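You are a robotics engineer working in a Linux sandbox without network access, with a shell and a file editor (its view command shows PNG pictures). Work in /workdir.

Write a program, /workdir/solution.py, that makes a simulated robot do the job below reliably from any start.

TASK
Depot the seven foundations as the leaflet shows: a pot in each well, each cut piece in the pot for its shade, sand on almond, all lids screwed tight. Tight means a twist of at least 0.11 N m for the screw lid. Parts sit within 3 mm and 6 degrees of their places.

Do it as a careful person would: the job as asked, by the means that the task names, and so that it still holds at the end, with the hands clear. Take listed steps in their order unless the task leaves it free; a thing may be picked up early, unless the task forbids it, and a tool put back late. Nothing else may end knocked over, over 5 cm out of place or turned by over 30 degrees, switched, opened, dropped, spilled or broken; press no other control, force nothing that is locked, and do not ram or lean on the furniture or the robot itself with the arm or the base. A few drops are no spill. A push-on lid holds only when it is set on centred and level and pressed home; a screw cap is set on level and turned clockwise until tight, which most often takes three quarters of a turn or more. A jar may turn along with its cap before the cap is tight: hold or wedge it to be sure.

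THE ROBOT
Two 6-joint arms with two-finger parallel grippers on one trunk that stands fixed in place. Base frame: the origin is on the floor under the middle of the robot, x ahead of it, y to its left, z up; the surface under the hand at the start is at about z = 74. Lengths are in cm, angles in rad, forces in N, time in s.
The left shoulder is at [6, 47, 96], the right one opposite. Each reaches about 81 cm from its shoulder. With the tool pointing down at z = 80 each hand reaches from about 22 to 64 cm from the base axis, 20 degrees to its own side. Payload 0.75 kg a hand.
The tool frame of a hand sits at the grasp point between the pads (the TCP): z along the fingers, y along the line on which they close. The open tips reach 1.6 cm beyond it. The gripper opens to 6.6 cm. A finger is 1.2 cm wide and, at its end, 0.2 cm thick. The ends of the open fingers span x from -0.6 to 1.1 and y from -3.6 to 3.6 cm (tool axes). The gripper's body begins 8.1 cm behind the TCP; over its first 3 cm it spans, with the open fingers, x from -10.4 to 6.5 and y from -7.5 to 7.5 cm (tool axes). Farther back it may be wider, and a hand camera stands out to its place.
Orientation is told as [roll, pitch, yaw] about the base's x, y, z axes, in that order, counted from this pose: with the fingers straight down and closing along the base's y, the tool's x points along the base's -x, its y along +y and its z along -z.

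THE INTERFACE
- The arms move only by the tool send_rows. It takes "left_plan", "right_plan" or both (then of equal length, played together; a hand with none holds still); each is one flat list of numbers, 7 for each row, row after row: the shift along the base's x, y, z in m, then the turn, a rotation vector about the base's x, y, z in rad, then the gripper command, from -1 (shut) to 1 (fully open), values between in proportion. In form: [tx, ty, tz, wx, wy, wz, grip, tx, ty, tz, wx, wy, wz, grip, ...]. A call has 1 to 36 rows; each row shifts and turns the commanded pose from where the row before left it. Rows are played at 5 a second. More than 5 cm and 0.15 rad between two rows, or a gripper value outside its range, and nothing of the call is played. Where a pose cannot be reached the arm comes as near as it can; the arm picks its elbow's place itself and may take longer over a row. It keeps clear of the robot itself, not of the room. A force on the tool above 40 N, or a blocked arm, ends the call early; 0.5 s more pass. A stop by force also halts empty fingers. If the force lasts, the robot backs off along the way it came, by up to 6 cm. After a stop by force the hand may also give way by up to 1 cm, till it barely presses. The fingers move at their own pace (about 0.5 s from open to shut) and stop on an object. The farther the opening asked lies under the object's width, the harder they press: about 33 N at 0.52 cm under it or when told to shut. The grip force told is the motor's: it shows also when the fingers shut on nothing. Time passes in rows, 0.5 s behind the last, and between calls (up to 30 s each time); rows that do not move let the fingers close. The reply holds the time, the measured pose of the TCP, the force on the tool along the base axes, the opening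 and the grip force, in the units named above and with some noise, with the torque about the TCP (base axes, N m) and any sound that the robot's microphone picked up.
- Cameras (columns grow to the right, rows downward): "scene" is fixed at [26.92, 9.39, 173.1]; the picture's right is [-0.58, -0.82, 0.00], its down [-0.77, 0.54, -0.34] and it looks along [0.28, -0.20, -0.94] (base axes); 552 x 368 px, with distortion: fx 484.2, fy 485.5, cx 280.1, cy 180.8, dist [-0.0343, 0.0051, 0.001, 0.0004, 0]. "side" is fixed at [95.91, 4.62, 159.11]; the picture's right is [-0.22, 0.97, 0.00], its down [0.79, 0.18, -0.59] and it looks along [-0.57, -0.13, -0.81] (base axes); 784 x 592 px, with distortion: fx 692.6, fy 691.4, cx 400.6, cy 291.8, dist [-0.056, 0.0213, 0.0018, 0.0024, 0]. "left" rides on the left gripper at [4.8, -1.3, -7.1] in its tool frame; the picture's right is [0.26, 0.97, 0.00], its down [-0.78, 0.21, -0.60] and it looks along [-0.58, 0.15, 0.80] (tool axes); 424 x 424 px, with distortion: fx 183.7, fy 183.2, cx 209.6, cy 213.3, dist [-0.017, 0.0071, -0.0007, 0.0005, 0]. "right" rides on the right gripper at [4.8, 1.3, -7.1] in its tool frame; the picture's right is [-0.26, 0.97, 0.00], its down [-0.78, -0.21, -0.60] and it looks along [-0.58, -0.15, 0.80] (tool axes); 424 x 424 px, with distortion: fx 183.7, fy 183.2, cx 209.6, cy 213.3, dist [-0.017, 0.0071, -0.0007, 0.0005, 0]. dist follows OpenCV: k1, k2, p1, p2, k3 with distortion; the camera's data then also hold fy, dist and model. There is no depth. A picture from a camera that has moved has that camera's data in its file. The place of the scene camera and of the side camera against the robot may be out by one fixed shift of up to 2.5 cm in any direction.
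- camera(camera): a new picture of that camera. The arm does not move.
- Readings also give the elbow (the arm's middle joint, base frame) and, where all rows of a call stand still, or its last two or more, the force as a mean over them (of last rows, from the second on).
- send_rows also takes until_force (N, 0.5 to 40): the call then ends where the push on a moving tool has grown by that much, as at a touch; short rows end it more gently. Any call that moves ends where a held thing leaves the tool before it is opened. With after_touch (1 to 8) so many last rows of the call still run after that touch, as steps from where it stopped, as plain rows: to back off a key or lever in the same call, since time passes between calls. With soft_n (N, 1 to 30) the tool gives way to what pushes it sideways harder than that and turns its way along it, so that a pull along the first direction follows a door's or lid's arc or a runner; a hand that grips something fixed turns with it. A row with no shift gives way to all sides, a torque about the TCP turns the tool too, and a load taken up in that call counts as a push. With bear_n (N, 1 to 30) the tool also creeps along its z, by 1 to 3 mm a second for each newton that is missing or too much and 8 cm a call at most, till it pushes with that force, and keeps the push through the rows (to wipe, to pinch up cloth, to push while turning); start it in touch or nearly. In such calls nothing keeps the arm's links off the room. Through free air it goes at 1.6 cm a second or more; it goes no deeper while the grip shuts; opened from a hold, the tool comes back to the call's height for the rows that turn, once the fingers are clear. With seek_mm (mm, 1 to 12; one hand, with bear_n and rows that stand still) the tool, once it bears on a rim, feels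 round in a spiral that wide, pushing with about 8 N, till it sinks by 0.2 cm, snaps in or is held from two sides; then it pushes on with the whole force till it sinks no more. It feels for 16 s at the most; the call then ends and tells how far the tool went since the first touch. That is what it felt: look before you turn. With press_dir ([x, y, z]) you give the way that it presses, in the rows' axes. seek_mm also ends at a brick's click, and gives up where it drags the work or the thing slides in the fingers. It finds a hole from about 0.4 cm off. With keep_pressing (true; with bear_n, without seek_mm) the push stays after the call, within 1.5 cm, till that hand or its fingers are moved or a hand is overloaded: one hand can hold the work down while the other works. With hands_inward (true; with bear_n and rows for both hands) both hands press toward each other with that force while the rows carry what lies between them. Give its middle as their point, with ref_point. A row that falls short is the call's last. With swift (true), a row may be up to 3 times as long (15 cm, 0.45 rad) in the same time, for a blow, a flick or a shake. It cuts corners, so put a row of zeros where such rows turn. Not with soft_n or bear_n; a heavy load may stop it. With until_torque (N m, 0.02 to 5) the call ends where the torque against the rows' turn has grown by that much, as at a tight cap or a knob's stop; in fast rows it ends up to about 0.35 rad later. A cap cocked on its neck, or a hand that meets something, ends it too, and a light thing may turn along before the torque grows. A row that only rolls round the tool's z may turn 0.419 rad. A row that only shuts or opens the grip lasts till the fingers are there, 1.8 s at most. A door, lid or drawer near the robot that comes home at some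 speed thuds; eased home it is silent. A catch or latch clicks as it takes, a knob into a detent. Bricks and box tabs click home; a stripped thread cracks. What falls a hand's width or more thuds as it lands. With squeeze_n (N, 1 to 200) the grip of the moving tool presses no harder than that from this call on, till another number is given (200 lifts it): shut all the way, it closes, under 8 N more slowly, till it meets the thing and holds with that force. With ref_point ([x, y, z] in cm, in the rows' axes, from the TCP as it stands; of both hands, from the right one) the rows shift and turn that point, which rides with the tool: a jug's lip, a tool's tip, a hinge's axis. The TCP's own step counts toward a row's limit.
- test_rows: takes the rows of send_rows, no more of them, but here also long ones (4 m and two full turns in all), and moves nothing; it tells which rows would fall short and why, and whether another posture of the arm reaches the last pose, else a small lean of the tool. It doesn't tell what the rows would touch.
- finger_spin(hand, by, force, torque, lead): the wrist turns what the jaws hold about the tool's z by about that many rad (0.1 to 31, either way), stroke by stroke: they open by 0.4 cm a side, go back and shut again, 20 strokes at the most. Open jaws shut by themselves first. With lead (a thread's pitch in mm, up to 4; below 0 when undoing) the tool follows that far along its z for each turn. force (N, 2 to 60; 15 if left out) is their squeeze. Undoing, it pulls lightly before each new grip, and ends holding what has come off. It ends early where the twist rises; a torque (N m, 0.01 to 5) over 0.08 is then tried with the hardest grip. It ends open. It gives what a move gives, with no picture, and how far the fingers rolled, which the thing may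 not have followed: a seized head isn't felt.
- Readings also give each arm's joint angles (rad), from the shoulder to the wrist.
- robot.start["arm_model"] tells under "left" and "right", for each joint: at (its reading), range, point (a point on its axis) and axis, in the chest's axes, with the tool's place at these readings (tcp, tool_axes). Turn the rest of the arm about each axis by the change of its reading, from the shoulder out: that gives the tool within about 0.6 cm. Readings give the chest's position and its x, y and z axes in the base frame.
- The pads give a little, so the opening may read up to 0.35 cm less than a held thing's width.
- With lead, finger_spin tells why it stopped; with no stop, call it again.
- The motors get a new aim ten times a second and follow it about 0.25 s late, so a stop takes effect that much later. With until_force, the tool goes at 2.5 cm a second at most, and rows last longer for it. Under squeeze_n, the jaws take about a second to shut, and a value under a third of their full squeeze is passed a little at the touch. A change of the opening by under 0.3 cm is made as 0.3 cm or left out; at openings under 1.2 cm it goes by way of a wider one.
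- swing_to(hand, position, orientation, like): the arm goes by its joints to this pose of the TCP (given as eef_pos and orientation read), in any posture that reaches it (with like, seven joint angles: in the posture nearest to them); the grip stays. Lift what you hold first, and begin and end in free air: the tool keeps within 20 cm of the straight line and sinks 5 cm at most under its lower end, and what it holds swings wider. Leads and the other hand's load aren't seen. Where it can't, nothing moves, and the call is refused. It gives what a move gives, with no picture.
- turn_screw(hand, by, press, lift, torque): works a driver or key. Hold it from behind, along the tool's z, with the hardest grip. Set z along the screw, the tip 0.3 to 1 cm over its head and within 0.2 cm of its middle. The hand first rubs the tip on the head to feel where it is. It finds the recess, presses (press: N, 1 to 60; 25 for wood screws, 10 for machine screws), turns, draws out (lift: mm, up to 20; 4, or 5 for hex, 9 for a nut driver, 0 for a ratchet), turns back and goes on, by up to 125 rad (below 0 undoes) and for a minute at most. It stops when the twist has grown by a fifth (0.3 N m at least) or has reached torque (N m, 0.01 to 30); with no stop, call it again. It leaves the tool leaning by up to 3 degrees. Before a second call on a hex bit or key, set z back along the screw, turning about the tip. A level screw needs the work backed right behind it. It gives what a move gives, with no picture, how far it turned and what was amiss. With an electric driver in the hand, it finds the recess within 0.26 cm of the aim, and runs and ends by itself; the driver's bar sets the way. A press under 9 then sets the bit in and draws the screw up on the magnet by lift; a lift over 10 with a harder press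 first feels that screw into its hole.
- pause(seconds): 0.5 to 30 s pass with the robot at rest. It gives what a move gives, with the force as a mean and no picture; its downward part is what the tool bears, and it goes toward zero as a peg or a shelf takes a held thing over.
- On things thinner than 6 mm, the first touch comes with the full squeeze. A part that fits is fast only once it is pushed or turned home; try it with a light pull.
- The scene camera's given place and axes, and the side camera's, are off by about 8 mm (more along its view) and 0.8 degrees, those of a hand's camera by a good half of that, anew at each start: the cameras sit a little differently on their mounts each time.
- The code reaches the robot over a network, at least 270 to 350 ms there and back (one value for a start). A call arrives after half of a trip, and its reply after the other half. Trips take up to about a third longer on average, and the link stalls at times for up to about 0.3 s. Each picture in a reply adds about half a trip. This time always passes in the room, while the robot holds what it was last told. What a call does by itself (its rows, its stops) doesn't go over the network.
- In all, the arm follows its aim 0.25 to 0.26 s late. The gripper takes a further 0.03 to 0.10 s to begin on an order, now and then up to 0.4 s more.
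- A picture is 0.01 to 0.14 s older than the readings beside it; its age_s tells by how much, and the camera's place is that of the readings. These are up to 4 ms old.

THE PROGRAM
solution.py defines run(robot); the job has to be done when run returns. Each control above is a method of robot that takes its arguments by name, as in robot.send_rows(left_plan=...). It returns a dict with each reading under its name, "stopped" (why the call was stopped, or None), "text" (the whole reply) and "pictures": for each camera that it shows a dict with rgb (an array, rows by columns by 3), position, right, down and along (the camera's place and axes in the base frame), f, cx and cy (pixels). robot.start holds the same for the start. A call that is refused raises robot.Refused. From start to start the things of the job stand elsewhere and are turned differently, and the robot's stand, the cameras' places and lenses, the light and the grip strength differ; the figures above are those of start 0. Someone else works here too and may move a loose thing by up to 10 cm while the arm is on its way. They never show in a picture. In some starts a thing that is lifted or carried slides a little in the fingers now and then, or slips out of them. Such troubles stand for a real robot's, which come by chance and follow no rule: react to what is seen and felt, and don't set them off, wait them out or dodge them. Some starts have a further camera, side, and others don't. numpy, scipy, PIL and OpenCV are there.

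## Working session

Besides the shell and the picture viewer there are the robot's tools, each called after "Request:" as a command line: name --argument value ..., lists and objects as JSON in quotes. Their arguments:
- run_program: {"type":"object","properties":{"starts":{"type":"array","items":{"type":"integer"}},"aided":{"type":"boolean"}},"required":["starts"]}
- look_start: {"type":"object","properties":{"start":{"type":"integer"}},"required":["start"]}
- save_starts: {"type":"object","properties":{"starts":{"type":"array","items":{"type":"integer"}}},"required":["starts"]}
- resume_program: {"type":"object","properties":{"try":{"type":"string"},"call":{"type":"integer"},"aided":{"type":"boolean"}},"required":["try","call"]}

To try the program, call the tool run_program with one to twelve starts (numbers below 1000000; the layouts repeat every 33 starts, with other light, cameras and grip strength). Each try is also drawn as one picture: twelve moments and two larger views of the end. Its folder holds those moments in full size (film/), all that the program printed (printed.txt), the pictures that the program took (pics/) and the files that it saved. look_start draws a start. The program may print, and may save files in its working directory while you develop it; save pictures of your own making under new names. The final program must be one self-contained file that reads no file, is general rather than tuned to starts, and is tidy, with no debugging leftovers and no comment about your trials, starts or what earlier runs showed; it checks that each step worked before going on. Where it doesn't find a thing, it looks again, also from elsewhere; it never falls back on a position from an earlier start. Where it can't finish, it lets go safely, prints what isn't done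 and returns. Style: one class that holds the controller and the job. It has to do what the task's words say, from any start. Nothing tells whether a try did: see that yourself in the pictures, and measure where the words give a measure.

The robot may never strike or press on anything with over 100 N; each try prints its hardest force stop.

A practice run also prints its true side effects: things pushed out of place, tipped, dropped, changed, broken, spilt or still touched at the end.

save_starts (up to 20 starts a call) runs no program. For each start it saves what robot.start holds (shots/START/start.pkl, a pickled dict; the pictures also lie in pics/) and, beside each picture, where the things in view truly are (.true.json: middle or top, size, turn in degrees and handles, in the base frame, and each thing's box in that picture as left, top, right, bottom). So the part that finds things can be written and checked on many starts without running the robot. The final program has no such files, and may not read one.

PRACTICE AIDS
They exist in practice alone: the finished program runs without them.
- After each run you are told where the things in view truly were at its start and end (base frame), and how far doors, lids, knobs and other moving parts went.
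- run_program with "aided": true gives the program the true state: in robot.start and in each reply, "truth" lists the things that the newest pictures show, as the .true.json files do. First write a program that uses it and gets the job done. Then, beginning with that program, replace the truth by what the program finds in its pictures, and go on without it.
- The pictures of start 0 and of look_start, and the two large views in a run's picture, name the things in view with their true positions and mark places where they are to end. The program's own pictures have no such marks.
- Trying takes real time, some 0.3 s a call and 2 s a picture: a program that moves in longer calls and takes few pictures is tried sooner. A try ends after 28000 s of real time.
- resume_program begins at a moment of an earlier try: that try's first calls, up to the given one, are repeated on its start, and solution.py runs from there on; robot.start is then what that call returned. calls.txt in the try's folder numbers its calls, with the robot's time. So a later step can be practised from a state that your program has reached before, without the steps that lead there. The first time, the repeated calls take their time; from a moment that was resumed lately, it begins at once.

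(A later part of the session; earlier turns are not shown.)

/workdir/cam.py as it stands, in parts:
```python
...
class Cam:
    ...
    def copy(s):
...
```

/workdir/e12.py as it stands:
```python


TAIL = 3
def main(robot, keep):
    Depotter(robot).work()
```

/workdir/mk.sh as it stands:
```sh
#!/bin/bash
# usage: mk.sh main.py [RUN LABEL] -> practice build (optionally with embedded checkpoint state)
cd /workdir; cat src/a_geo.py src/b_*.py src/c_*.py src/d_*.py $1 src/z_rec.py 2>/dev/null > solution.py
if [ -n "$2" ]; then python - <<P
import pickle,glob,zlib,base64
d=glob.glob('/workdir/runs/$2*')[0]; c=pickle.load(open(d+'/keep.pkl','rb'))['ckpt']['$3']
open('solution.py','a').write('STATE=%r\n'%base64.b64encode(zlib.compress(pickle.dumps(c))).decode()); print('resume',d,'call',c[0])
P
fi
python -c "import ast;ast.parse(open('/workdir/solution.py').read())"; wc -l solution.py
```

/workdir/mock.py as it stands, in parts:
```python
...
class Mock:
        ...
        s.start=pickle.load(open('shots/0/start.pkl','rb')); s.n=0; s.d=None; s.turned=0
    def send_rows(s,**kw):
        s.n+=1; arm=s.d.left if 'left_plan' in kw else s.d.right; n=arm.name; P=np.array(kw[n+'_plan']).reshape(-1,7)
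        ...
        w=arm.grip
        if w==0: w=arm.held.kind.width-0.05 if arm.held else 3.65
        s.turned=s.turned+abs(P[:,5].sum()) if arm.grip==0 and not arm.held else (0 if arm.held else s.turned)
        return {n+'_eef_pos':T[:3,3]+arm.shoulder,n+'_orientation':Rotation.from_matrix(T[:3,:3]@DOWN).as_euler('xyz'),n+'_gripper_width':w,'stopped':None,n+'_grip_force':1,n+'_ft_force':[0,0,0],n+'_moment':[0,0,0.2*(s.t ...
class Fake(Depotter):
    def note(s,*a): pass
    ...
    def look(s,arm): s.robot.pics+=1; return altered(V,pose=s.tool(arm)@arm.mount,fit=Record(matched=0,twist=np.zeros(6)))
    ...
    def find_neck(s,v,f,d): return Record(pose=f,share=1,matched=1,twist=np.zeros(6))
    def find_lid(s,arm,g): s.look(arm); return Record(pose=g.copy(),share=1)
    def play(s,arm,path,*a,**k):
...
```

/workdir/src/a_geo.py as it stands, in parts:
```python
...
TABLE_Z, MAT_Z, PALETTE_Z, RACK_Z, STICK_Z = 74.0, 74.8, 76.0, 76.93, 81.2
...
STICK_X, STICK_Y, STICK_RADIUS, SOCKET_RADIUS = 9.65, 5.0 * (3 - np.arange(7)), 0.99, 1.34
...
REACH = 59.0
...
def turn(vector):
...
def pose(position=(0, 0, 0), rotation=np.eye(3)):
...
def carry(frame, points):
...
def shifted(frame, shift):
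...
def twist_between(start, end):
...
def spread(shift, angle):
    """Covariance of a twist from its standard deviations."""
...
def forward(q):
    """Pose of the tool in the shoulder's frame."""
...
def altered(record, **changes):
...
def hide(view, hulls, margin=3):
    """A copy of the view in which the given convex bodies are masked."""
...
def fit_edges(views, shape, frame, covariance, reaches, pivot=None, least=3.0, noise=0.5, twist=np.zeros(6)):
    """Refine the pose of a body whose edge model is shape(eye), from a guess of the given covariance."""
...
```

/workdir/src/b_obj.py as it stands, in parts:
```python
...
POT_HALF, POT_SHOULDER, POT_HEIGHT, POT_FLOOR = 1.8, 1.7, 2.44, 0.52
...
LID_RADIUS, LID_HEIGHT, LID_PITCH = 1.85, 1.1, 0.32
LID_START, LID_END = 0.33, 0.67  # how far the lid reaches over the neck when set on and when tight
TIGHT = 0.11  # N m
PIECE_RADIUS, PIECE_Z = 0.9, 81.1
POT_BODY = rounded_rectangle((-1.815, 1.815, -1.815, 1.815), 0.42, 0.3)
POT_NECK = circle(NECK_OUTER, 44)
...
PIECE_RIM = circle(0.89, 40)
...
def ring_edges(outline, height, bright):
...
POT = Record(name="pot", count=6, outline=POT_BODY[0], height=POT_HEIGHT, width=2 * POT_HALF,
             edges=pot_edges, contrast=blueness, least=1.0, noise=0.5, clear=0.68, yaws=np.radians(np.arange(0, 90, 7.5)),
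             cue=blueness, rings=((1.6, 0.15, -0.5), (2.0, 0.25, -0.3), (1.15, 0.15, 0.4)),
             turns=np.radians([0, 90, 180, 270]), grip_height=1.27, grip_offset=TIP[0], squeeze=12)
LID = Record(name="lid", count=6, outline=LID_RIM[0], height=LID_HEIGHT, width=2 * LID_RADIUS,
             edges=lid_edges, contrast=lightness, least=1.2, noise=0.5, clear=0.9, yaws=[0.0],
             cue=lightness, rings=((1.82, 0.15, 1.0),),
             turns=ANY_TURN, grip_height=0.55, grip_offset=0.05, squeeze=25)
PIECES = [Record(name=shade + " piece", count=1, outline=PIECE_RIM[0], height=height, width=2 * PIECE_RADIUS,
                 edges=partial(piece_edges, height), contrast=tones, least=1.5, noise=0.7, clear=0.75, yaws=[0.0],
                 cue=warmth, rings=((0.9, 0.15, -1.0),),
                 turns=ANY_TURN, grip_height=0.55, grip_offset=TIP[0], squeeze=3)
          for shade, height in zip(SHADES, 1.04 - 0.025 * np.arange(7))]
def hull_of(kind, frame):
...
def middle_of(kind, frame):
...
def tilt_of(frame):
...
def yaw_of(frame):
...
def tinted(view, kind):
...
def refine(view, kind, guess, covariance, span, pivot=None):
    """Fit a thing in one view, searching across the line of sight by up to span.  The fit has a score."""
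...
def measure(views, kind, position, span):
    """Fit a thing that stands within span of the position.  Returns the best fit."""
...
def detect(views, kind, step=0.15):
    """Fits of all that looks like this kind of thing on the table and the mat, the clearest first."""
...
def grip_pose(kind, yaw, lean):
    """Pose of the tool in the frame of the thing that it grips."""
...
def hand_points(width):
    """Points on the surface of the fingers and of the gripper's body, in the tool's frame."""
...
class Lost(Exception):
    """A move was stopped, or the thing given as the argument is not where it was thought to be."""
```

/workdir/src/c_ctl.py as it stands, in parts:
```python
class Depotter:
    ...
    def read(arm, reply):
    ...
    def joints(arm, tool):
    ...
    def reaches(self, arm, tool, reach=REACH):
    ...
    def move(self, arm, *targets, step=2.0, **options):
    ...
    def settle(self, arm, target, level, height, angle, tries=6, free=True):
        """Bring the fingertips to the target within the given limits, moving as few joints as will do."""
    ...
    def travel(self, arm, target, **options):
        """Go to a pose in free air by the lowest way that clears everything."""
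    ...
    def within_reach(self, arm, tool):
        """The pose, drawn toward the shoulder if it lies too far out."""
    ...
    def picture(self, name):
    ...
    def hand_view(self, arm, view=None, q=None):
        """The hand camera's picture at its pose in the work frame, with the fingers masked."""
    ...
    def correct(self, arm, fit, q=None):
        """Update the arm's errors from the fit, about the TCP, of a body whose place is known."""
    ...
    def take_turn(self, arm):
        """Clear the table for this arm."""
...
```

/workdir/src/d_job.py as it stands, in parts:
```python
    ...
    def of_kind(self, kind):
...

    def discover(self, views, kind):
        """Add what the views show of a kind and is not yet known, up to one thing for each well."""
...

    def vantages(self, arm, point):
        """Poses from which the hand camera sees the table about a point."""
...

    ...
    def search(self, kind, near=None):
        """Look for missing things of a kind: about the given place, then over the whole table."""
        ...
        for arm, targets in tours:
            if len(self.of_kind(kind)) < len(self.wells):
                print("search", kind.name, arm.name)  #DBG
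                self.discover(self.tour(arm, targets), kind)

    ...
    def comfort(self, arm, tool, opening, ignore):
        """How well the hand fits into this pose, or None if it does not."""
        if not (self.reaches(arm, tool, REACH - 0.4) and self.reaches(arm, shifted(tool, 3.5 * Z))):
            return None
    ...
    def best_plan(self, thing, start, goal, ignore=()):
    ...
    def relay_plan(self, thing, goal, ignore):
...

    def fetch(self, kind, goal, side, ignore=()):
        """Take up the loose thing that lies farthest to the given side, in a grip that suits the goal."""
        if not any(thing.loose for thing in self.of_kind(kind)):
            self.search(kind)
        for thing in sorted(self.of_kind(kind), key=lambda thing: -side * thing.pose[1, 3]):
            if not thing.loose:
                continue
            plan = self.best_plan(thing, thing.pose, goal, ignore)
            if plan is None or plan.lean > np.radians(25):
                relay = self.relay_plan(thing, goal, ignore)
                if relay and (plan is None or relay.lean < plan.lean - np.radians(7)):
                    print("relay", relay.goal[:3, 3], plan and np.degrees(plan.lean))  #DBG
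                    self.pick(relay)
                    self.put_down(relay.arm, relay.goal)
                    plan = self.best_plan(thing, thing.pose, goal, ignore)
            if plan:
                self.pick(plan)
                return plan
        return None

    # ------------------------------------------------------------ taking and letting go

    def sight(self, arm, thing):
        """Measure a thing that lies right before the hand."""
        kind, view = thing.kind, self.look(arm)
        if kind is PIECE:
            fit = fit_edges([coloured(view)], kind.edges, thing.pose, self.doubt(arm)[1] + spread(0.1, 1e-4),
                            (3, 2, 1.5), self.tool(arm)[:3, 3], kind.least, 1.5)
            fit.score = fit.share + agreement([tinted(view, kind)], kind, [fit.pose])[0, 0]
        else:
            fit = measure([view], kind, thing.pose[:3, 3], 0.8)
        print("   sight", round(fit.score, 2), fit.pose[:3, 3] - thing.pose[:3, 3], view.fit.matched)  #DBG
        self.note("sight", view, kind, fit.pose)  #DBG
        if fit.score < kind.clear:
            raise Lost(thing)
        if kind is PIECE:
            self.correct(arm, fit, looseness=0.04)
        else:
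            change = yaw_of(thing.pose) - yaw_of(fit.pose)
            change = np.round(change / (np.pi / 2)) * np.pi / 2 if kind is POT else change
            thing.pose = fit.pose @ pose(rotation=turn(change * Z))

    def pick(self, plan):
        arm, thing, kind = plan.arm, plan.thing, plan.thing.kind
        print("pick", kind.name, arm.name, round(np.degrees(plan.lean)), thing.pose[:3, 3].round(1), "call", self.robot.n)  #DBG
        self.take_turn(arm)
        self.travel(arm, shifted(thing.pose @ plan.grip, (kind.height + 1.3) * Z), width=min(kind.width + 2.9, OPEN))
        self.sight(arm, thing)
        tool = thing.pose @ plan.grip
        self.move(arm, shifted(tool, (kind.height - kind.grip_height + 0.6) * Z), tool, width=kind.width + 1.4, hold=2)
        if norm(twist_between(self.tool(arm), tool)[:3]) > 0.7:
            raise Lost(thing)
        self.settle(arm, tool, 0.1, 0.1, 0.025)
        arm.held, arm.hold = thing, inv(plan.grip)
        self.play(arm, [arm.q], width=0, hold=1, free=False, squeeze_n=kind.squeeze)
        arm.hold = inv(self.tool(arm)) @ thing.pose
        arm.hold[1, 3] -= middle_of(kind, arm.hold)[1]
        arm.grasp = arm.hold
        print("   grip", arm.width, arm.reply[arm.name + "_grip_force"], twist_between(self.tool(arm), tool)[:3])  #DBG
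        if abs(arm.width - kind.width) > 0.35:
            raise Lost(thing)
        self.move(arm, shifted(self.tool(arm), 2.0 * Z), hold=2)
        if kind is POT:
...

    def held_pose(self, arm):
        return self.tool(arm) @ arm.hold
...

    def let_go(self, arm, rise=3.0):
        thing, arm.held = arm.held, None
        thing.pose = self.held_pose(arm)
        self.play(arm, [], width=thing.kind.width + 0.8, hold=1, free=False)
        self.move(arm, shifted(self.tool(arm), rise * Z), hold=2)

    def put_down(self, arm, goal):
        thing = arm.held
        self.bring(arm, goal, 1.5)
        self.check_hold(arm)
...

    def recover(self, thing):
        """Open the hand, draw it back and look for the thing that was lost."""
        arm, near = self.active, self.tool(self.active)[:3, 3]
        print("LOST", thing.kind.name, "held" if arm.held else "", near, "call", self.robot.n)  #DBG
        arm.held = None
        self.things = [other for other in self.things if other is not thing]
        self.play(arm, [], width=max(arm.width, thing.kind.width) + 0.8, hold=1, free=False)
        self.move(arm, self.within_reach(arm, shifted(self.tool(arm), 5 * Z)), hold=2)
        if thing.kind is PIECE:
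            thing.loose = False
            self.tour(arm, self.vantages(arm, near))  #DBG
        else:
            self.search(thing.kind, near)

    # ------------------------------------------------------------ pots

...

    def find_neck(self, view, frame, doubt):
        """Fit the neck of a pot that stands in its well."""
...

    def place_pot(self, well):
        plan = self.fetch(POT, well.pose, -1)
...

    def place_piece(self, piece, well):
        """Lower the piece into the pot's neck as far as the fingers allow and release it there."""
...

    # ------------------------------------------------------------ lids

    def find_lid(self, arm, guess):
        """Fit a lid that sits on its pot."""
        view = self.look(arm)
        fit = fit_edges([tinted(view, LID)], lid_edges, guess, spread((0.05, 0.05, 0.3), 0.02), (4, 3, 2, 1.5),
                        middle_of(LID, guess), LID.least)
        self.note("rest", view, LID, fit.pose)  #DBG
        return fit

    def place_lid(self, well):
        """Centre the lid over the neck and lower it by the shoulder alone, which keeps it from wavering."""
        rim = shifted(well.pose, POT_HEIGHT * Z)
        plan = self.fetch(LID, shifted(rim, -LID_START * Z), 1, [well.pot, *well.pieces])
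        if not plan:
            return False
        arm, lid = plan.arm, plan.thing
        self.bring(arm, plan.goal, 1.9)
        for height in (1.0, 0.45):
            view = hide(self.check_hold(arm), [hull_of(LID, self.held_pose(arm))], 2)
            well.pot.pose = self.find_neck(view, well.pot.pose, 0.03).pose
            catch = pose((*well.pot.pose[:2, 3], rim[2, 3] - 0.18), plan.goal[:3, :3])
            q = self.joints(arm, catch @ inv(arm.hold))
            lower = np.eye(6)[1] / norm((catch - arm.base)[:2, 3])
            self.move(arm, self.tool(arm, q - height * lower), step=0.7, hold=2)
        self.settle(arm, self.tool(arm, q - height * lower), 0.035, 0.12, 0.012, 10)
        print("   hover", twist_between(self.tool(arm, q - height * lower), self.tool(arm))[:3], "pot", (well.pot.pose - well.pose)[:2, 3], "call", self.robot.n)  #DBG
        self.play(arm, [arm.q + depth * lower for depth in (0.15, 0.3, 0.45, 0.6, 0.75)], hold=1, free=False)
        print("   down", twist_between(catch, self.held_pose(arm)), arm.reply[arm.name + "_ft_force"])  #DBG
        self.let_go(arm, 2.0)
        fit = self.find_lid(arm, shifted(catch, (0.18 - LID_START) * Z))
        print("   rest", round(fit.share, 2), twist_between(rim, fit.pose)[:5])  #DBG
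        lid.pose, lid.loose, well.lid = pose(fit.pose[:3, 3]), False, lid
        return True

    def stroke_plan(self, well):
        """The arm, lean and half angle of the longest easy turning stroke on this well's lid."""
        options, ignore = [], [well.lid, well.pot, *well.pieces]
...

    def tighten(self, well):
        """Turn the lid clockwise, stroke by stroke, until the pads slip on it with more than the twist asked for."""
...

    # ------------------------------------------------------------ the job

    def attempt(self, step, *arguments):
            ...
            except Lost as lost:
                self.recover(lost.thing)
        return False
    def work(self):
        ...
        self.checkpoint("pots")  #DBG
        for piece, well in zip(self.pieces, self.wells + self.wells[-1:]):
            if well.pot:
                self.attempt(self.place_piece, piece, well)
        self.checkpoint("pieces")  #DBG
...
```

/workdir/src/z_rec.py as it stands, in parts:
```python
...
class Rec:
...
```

```bash
cd /workdir && python - <<'E'
def sub(s,a,b):
    assert s.count(a)==1,(s.count(a),a)
    return s.replace(a,b)
def cut(s,a,b,new):
    i=s.index(a); j=s.index(b,i) if b else len(s)
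    return s[:i]+new+s[j:]
p='src/d_job.py'; s=open(p).read()
s=cut(s,"    def discover(","    def vantages",'''    def missing(self, kind):
        return len(self.of_kind(kind)) < kind.count

    def discover(self, views, kind):
        """Add what the views show of a kind and is not yet known."""
        fits = detect(views, kind)
        if kind in PIECES:
            stick = pose((STICK_X, STICK_Y[PIECES.index(kind)], PIECE_Z))
            seen = [refine(view, kind, stick, spread(0.2, 1e-4), 0.3) for view in views]
            if sum(fit.score > 1.1 for fit in seen) >= 2:
                fits.insert(0, Record(pose=stick, score=1, vote=1))
        for fit in fits:
            gaps = [norm(thing.pose[:2, 3] - fit.pose[:2, 3]) - 0.35 * (thing.kind.width + kind.width) for thing in self.things]
            if self.missing(kind) and min(gaps) > 0:
                self.things.append(Record(kind=kind, pose=fit.pose, loose=True))
                print("found", kind.name, fit.pose[:3, 3].round(1), round(np.degrees(tilt_of(fit.pose))), round(fit.score, 2), round(fit.vote, 2))  #DBG

''')
s=sub(s,"            if len(self.of_kind(kind)) < len(self.wells):\n                print(\"search\"","            if self.missing(kind):\n                print(\"search\"")
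s=sub(s,'''        if not (self.reaches(arm, tool, REACH - 0.4) and''','''        if any((np.abs(twist_between(tool, failed)) < (1, 1, 1, 0.3, 0.3, 0.3)).all() for failed in self.failed_grips):
            return None
        if not (self.reaches(arm, tool, REACH - 0.4) and''')
s=cut(s,"    def fetch(","    # ------------------------------------------------------------ taking",'''    def fetch(self, kind, goal, side, ignore=()):
        """Take up the loose thing that lies farthest to the given side, in a grip that suits the goal."""
        if not any(thing.loose for thing in self.of_kind(kind)):
            self.search(kind)
        for thing in sorted(self.of_kind(kind), key=lambda thing: -side * thing.pose[1, 3]):
            if not thing.loose:
                continue
            plan = self.best_plan(thing, thing.pose, goal, ignore)
            aslant = kind is not POT and tilt_of(thing.pose) > 0.06
            if plan is None or aslant or (kind not in PIECES and plan.lean > np.radians(25)):
                relay = self.relay_plan(thing, goal, ignore)
                if relay and (plan is None or aslant or relay.lean < plan.lean - np.radians(7)):
                    print("relay", relay.goal[:3, 3], plan and np.degrees(plan.lean))  #DBG
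                    self.pick(relay)
                    self.put_down(relay.arm, relay.goal)
                    plan = self.best_plan(thing, thing.pose, goal, ignore)
            if plan:
                self.pick(plan)
                return plan
        return None

''')
s=cut(s,"    def sight(","    def held_pose",'''    def sight(self, arm, thing):
        """Measure a thing that lies right before the hand.  A piece on its stick is a landmark instead."""
        kind, view = thing.kind, self.look(arm)
        on_stick = thing.pose[2, 3] > RACK_Z + 3
        if on_stick:
            fit = refine(view, kind, thing.pose, spread(0.25, 1e-3), 0.4, self.tool(arm)[:3, 3])
        else:
            fit = measure([view], kind, thing.pose[:3, 3], 0.8)
        print("   sight", round(fit.score, 2), fit.pose[:3, 3] - thing.pose[:3, 3], view.fit.matched)  #DBG
        self.note("sight", view, kind, fit.pose)  #DBG
        if fit.score < kind.clear:
            raise Lost(thing)
        if on_stick:
            self.correct(arm, fit)
        else:
            change = yaw_of(thing.pose) - yaw_of(fit.pose)
            change = np.round(change / (np.pi / 2)) * np.pi / 2 if kind is POT else change
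            thing.pose = fit.pose @ pose(rotation=turn(change * Z))

    def close(self, arm, kind):
        """Shut the fingers gently while the arm stays as it is.  Returns whether they hold such a thing."""
        self.play(arm, [arm.q], then=0, hold=1, free=False, squeeze_n=kind.squeeze)
        for _ in range(3):
            if arm.reply[arm.name + "_grip_force"] < 0.5 * kind.squeeze:
                self.play(arm, [], hold=2, free=False)
        return abs(arm.width - kind.width) < 0.35

    def pick(self, plan):
        arm, thing, kind = plan.arm, plan.thing, plan.thing.kind
        print("pick", kind.name, arm.name, round(np.degrees(plan.lean)), thing.pose[:3, 3].round(1), "call", self.robot.n)  #DBG
        self.take_turn(arm)
        self.failed_grips.append(thing.pose @ plan.grip)
        self.travel(arm, shifted(thing.pose @ plan.grip, (kind.height + 1.3) * Z), width=kind.width + 2.9)
        self.sight(arm, thing)
        tool = thing.pose @ plan.grip
        self.move(arm, shifted(tool, (kind.height - kind.grip_height + 0.6) * Z), tool, step=1.5, width=kind.width + 1.4, hold=2)
        if norm(twist_between(self.tool(arm), tool)[:3]) > 0.7:
            raise Lost(thing)
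        self.settle(arm, tool, 0.1, 0.1, 0.02)
        if not self.close(arm, kind):
            raise Lost(thing)
        self.failed_grips.pop()
        arm.held, arm.hold = thing, inv(self.tool(arm)) @ thing.pose
        arm.hold[1, 3] -= middle_of(kind, arm.hold)[1]
        arm.grasp = arm.hold
        print("   grip", arm.width, arm.reply[arm.name + "_grip_force"], twist_between(self.tool(arm), tool)[:3])  #DBG
        self.move(arm, shifted(self.tool(arm), 2.0 * Z), hold=2)
        if kind is POT:
            self.check_hold(arm)

    def check_hold(self, arm):
        """Measure how the held thing sits in the fingers.  Returns the view."""
        view, kind = self.look(arm), arm.held.kind
        doubt = spread((0.15, 0.06, 0.15), (0.015, 0.02 if kind in PIECES else 0.05, 0.02))
        fit = refine(altered(view, pose=arm.mount), kind, arm.grasp, doubt, 0.4)
        print("   hold", round(fit.score, 2), fit.twist, view.fit.matched, view.fit.twist[:3])  #DBG
        self.note("hold", view, kind, self.tool(arm) @ fit.pose, self.tool(arm) @ arm.grasp)  #DBG
        if fit.score > kind.clear:
            arm.hold = fit.pose
        return view

''')
s=cut(s,"    def let_go(","    def put_down",'''    def let_go(self, arm, rise=3.0):
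        thing, arm.held = arm.held, None
        thing.pose = self.held_pose(arm)
        self.play(arm, [arm.q], then=thing.kind.width + 0.7, hold=1, free=False)
        print("   let go", twist_between(thing.pose, self.held_pose(arm)), arm.width, arm.reply[arm.name + "_grip_force"])  #DBG
        self.note("open", self.hand_view(arm), thing.kind, self.held_pose(arm))  #DBG
        self.move(arm, shifted(self.tool(arm), rise * Z), hold=2)

''')
s=cut(s,"    def recover(","    # ------------------------------------------------------------ pots",'''    def recover(self, thing):
        """Open the hand, draw it back and look for the thing that was lost."""
        arm, near = self.active, self.tool(self.active)[:3, 3]
        print("LOST", thing and thing.kind.name, "held" if arm.held else "", near, "call", self.robot.n)  #DBG
        arm.held = None
        self.things = [other for other in self.things if other is not thing]
        self.play(arm, [arm.q], then=max(arm.width, thing.kind.width if thing else 0) + 0.7, hold=1, free=False)
        self.move(arm, self.within_reach(arm, shifted(self.tool(arm), 5 * Z)), hold=2)
        if thing:
            self.search(thing.kind, near)

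''')
s=cut(s,"    def place_piece(","    # ------------------------------------------------------------ lids",'''    def place_piece(self, kind, well):
        """Lower the piece into the pot's neck as far as the fingers allow and release it there."""
        rim = well.pose[2, 3] + POT_HEIGHT
        plan = self.fetch(kind, shifted(well.pose, (POT_HEIGHT - 0.2) * Z), 0, [well.pot, *well.pieces])
        if not plan:
            return False
        arm, piece = plan.arm, plan.thing
        self.bring(arm, shifted(plan.goal, 0.2 * Z), 1.6)
        for height in (0.7, 0.0):
            self.check_neck(arm, well)
            goal = pose((*well.pot.pose[:2, 3], rim), plan.goal[:3, :3])
            tool = goal @ inv(arm.hold)
            tool = shifted(tool, (rim + 0.25 + height - carry(tool, hand_points(kind.width))[:, 2].min()) * Z)
            self.move(arm, tool, step=0.7, hold=2)
        n = self.robot.n  #DBG
        self.settle(arm, tool, 0.05, 0.1, 0.02, 15)
        self.check_hold(arm)  #DBG
        print("   at", twist_between(goal, self.held_pose(arm)), "tries", self.robot.n - n - 1, "call", self.robot.n)  #DBG
        self.let_go(arm)
        view = self.look(arm)
        well.pot.pose = self.find_neck(view, well.pot.pose, 0.04).pose
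        seat = shifted(well.pot.pose, (POT_FLOOR + sum(other.kind.height for other in well.pieces)) * Z)
        face = ring_edges(PIECE_RIM, kind.height - 0.03, -1)
        fit = fit_edges([tinted(view, kind)], lambda eye: face, seat, spread((0.3, 0.3, 0.02), 0.003), (6, 4, 3, 2, 1.5), least=kind.least)
        print("   piece", kind.name, round(fit.share, 2), fit.twist[:2], "pot", (well.pot.pose - well.pose)[:2, 3])  #DBG
        self.note("placed", view, kind, fit.pose)  #DBG
        piece.pose, piece.loose = fit.pose, False
        well.pieces.append(piece)
        return True

''')
s=sub(s,"    def place_pot(",'''    def check_neck(self, arm, well):
        """Measure the held thing and the neck of the pot under it in one picture."""
        view = self.check_hold(arm)
        fit = self.find_neck(hide(view, [hull_of(arm.held.kind, self.held_pose(arm))], 2), well.pot.pose, 0.03)
        print("   under", round(fit.share, 2), fit.matched, fit.twist[:2])  #DBG
        well.pot.pose = fit.pose

    def place_pot(''')
s=cut(s,"    def find_lid(","    def stroke_plan",'''    def find_lid(self, arm, guess):
        """Fit a lid that sits on its pot."""
        view = self.look(arm)
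        fit = refine(view, LID, guess, spread((0.1, 0.1, 0.3), 0.05), 0.4)
        self.note("rest", view, LID, fit.pose, guess)  #DBG
        return fit

    def place_lid(self, well):
        """Centre the lid, bring its skirt just over the neck and let it settle on the thread by itself."""
        rim = shifted(well.pose, POT_HEIGHT * Z)
        plan = self.fetch(LID, shifted(rim, -LID_START * Z), 1, [well.pot, *well.pieces])
        if not plan:
            return False
        arm, lid = plan.arm, plan.thing
        self.bring(arm, plan.goal, 1.9)
        for height in (0.9, 0.35):
            self.check_neck(arm, well)
            top = pose((*well.pot.pose[:2, 3], rim[2, 3]), plan.goal[:3, :3])
            self.move(arm, shifted(top, height * Z) @ inv(arm.hold), step=0.7, hold=2)
        self.check_hold(arm)
        n = self.robot.n  #DBG
        self.settle(arm, shifted(top, 0.15 * Z) @ inv(arm.hold), 0.06, 0.07, 0.012, 8)
        m = self.robot.n  #DBG
        self.settle(arm, shifted(top, -0.05 * Z) @ inv(arm.hold), 0.04, 0.06, 0.012, 12, free=False)
        print("   hover", twist_between(top, self.held_pose(arm)), "tries", m - n, self.robot.n - m, "call", self.robot.n)  #DBG
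        self.note("hover", self.hand_view(arm), LID, self.held_pose(arm), top)  #DBG
        self.let_go(arm, 2.0)
        fit = self.find_lid(arm, shifted(top, -LID_START * Z))
        print("   rest", round(fit.score, 2), twist_between(top, fit.pose)[:5])  #DBG
        if fit.score < LID.clear:
            raise Lost(lid)
        lid.pose, lid.loose, well.lid = pose(fit.pose[:3, 3]), False, lid
        return True

''')
s=cut(s,"    def tighten(","    # ------------------------------------------------------------ the job",'''    def stroke(self, arm, well, grip, half):
        """Turn the gripped lid clockwise, in small steps near the thread's end.  Returns the twist if that has risen."""
        seated = well.lid.pose
        hold, yaw = inv(self.tool(arm)) @ seated, half
        hold[1, 3] -= middle_of(LID, hold)[1]
        while yaw > 0.05 - half:
            step = min(yaw + half, np.clip(FREE_TURN - well.turned, 0.15, 0.9))
            seated[2, 3] -= LID_PITCH * step / (2 * np.pi) * (well.turned < FREE_TURN + 1)
            axis = pose((*(self.tool(arm) @ hold)[:2, 3], seated[2, 3] - 0.1))
            yaws = np.linspace(yaw, yaw - step, int(step / 0.12) + 3)[1:]
            self.play(arm, [self.joints(arm, axis @ grip(angle)) for angle in yaws], hold=1, free=False, until_torque=0.3)
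            yaw, well.turned = yaw - step, well.turned + step
            twist = abs(np.dot(arm.reply[arm.name + "_moment"], forward(arm.q)[:3, 2]) / forward(arm.q)[2, 2])
            print(f"      {well.turned:.2f}:{twist:.2f}", arm.reply[arm.name + "_moment"], twist_between(seated @ grip(yaw), self.tool(arm))[[0, 1, 2, 5]], np.round(arm.reply[arm.name + "_ft_force"]), arm.width)  #DBG
            if arm.reply["stopped"] or twist > 0.24 or arm.width < LID.width - 0.4:
                return twist, yaw
        return None, yaw

    def tighten(self, well):
        """Turn the lid, stroke by stroke, until the twist is well over that asked for."""
        plan = self.stroke_plan(well)
        if not plan:
            return False
        arm, lid = plan.arm, well.lid
        print("   strokes", arm.name, round(np.degrees(plan.lean)), round(plan.half, 2), "call", self.robot.n)  #DBG

        def grip(yaw):
            return grip_pose(LID, plan.facing + yaw, plan.lean)

        self.take_turn(arm)
        self.travel(arm, shifted(lid.pose, 1.6 * Z) @ grip(plan.half), width=LID.width + 1.2)
        fit = self.find_lid(arm, lid.pose)
        if fit.score > LID.clear:
            lid.pose = pose(fit.pose[:3, 3])
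        while True:
            self.move(arm, lid.pose @ grip(plan.half), hold=2)
            self.settle(arm, lid.pose @ grip(plan.half), 0.08, 0.12, 0.02)
            if not self.close(arm, LID):
                raise Lost(None)
            twist, yaw = self.stroke(arm, well, grip, plan.half)
            self.play(arm, [arm.q], then=LID.width + 1.2, hold=1, free=False)
            if twist is not None or well.turned > 10:
                break
            self.play(arm, [self.joints(arm, shifted(lid.pose, 0.15 * Z) @ grip(angle)) for angle in np.arange(yaw, plan.half, 0.14)])
        self.move(arm, shifted(self.tool(arm), 2.0 * Z), hold=2)
        self.travel(arm, shifted(lid.pose, 2.2 * Z) @ grip(0))
        fit = self.find_lid(arm, lid.pose)
        gap = fit.pose[2, 3] - (well.pose[2, 3] + POT_HEIGHT - LID_END)
        print("   screwed", round(fit.score, 2), round(gap, 2), twist, "call", self.robot.n)  #DBG
        well.tight = twist is not None and gap < 0.15
        return True

''')
s=sub(s,"self.recover(lost.thing)","self.recover(*lost.args)")
s=sub(s,"for piece, well in zip(self.pieces, self.wells + self.wells[-1:]):","for kind, well in zip(PIECES, self.wells + self.wells[-1:]):")
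s=sub(s,"self.attempt(self.place_piece, piece, well)","self.attempt(self.place_piece, kind, well)")
open(p,'w').write(s)
p='src/b_obj.py'; s=open(p).read()
s=sub(s,"TIGHT = 0.11  # N m\n","TIGHT = 0.11  # N m\nFREE_TURN = 5.3  # about so far a lid turns before it begins to bind\n")
open(p,'w').write(s)
p='mock.py'; s=open(p).read()
s=s.replace("    def send_rows(s,**kw):","    def stat(s,*a): pass\n    def send_rows(s,**kw):").replace("n+'_grip_force':1,","n+'_grip_force':30,").replace("0.2*(s.turned>6.3)","0.3*(s.turned>6.3)")
s=s.replace("if w==0: w=arm.held.kind.width-0.05 if arm.held else 3.65","if w==0: w=arm.held.kind.width-0.05 if arm.held else s.w")
s=s.replace("    def find_neck(","    def hand_view(s,arm): return None\n    def close(s,arm,kind): s.robot.w=kind.width; return super().close(arm,kind)\n    def find_neck(").replace("Record(pose=g.copy(),share=1)","Record(pose=g.copy(),share=1,score=2)")
s=s.replace("s.turned=s.turned+abs(P[:,5].sum()) if arm.grip==0 and not arm.held else (0 if arm.held else s.turned)","s.turned=s.turned+abs(P[:,5].sum()) if arm.grip==0 and not arm.held else (0 if arm.held else s.turned)")
open(p,'w').write(s)
E
grep -n "PIECE\b" src/*.py | head; python mock.py 34 62 2>&1 | grep -E "CLOSE|LIMIT|####|Error|Trace|line |relay|LOST|^\[" | cut -c1-160 | head -30
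```

```text
#### start 34 [48.  -5.5  0. ]
relay [-12.3   6.   74.8] 33.0
CLOSE 0.11 [  0.93 -22.69  77.03] move pick
relay [-12.3   6.   74.8] 3.0000000000000004
[(True, 1, True, True), (True, 1, True, True), (True, 1, True, True), (True, 1, True, True), (True, 1, True, True), (True, 2, True, True)]
#### calls 381 pics 105 s 733.3 cpu 24
#### start 62 [43.  -5.5  0. ]
relay [-12.3   6.   74.8] 29.999999999999996
relay [-12.3   6.   74.8] 27.0
[(True, 1, True, True), (True, 1, True, True), (True, 1, True, True), (True, 1, True, True), (True, 1, True, True), (True, 2, True, True)]
#### calls 367 pics 106 s 723.1 cpu 22
```

```bash
cd /workdir && ./mk.sh e12.py
```

```text
1475 solution.py
```

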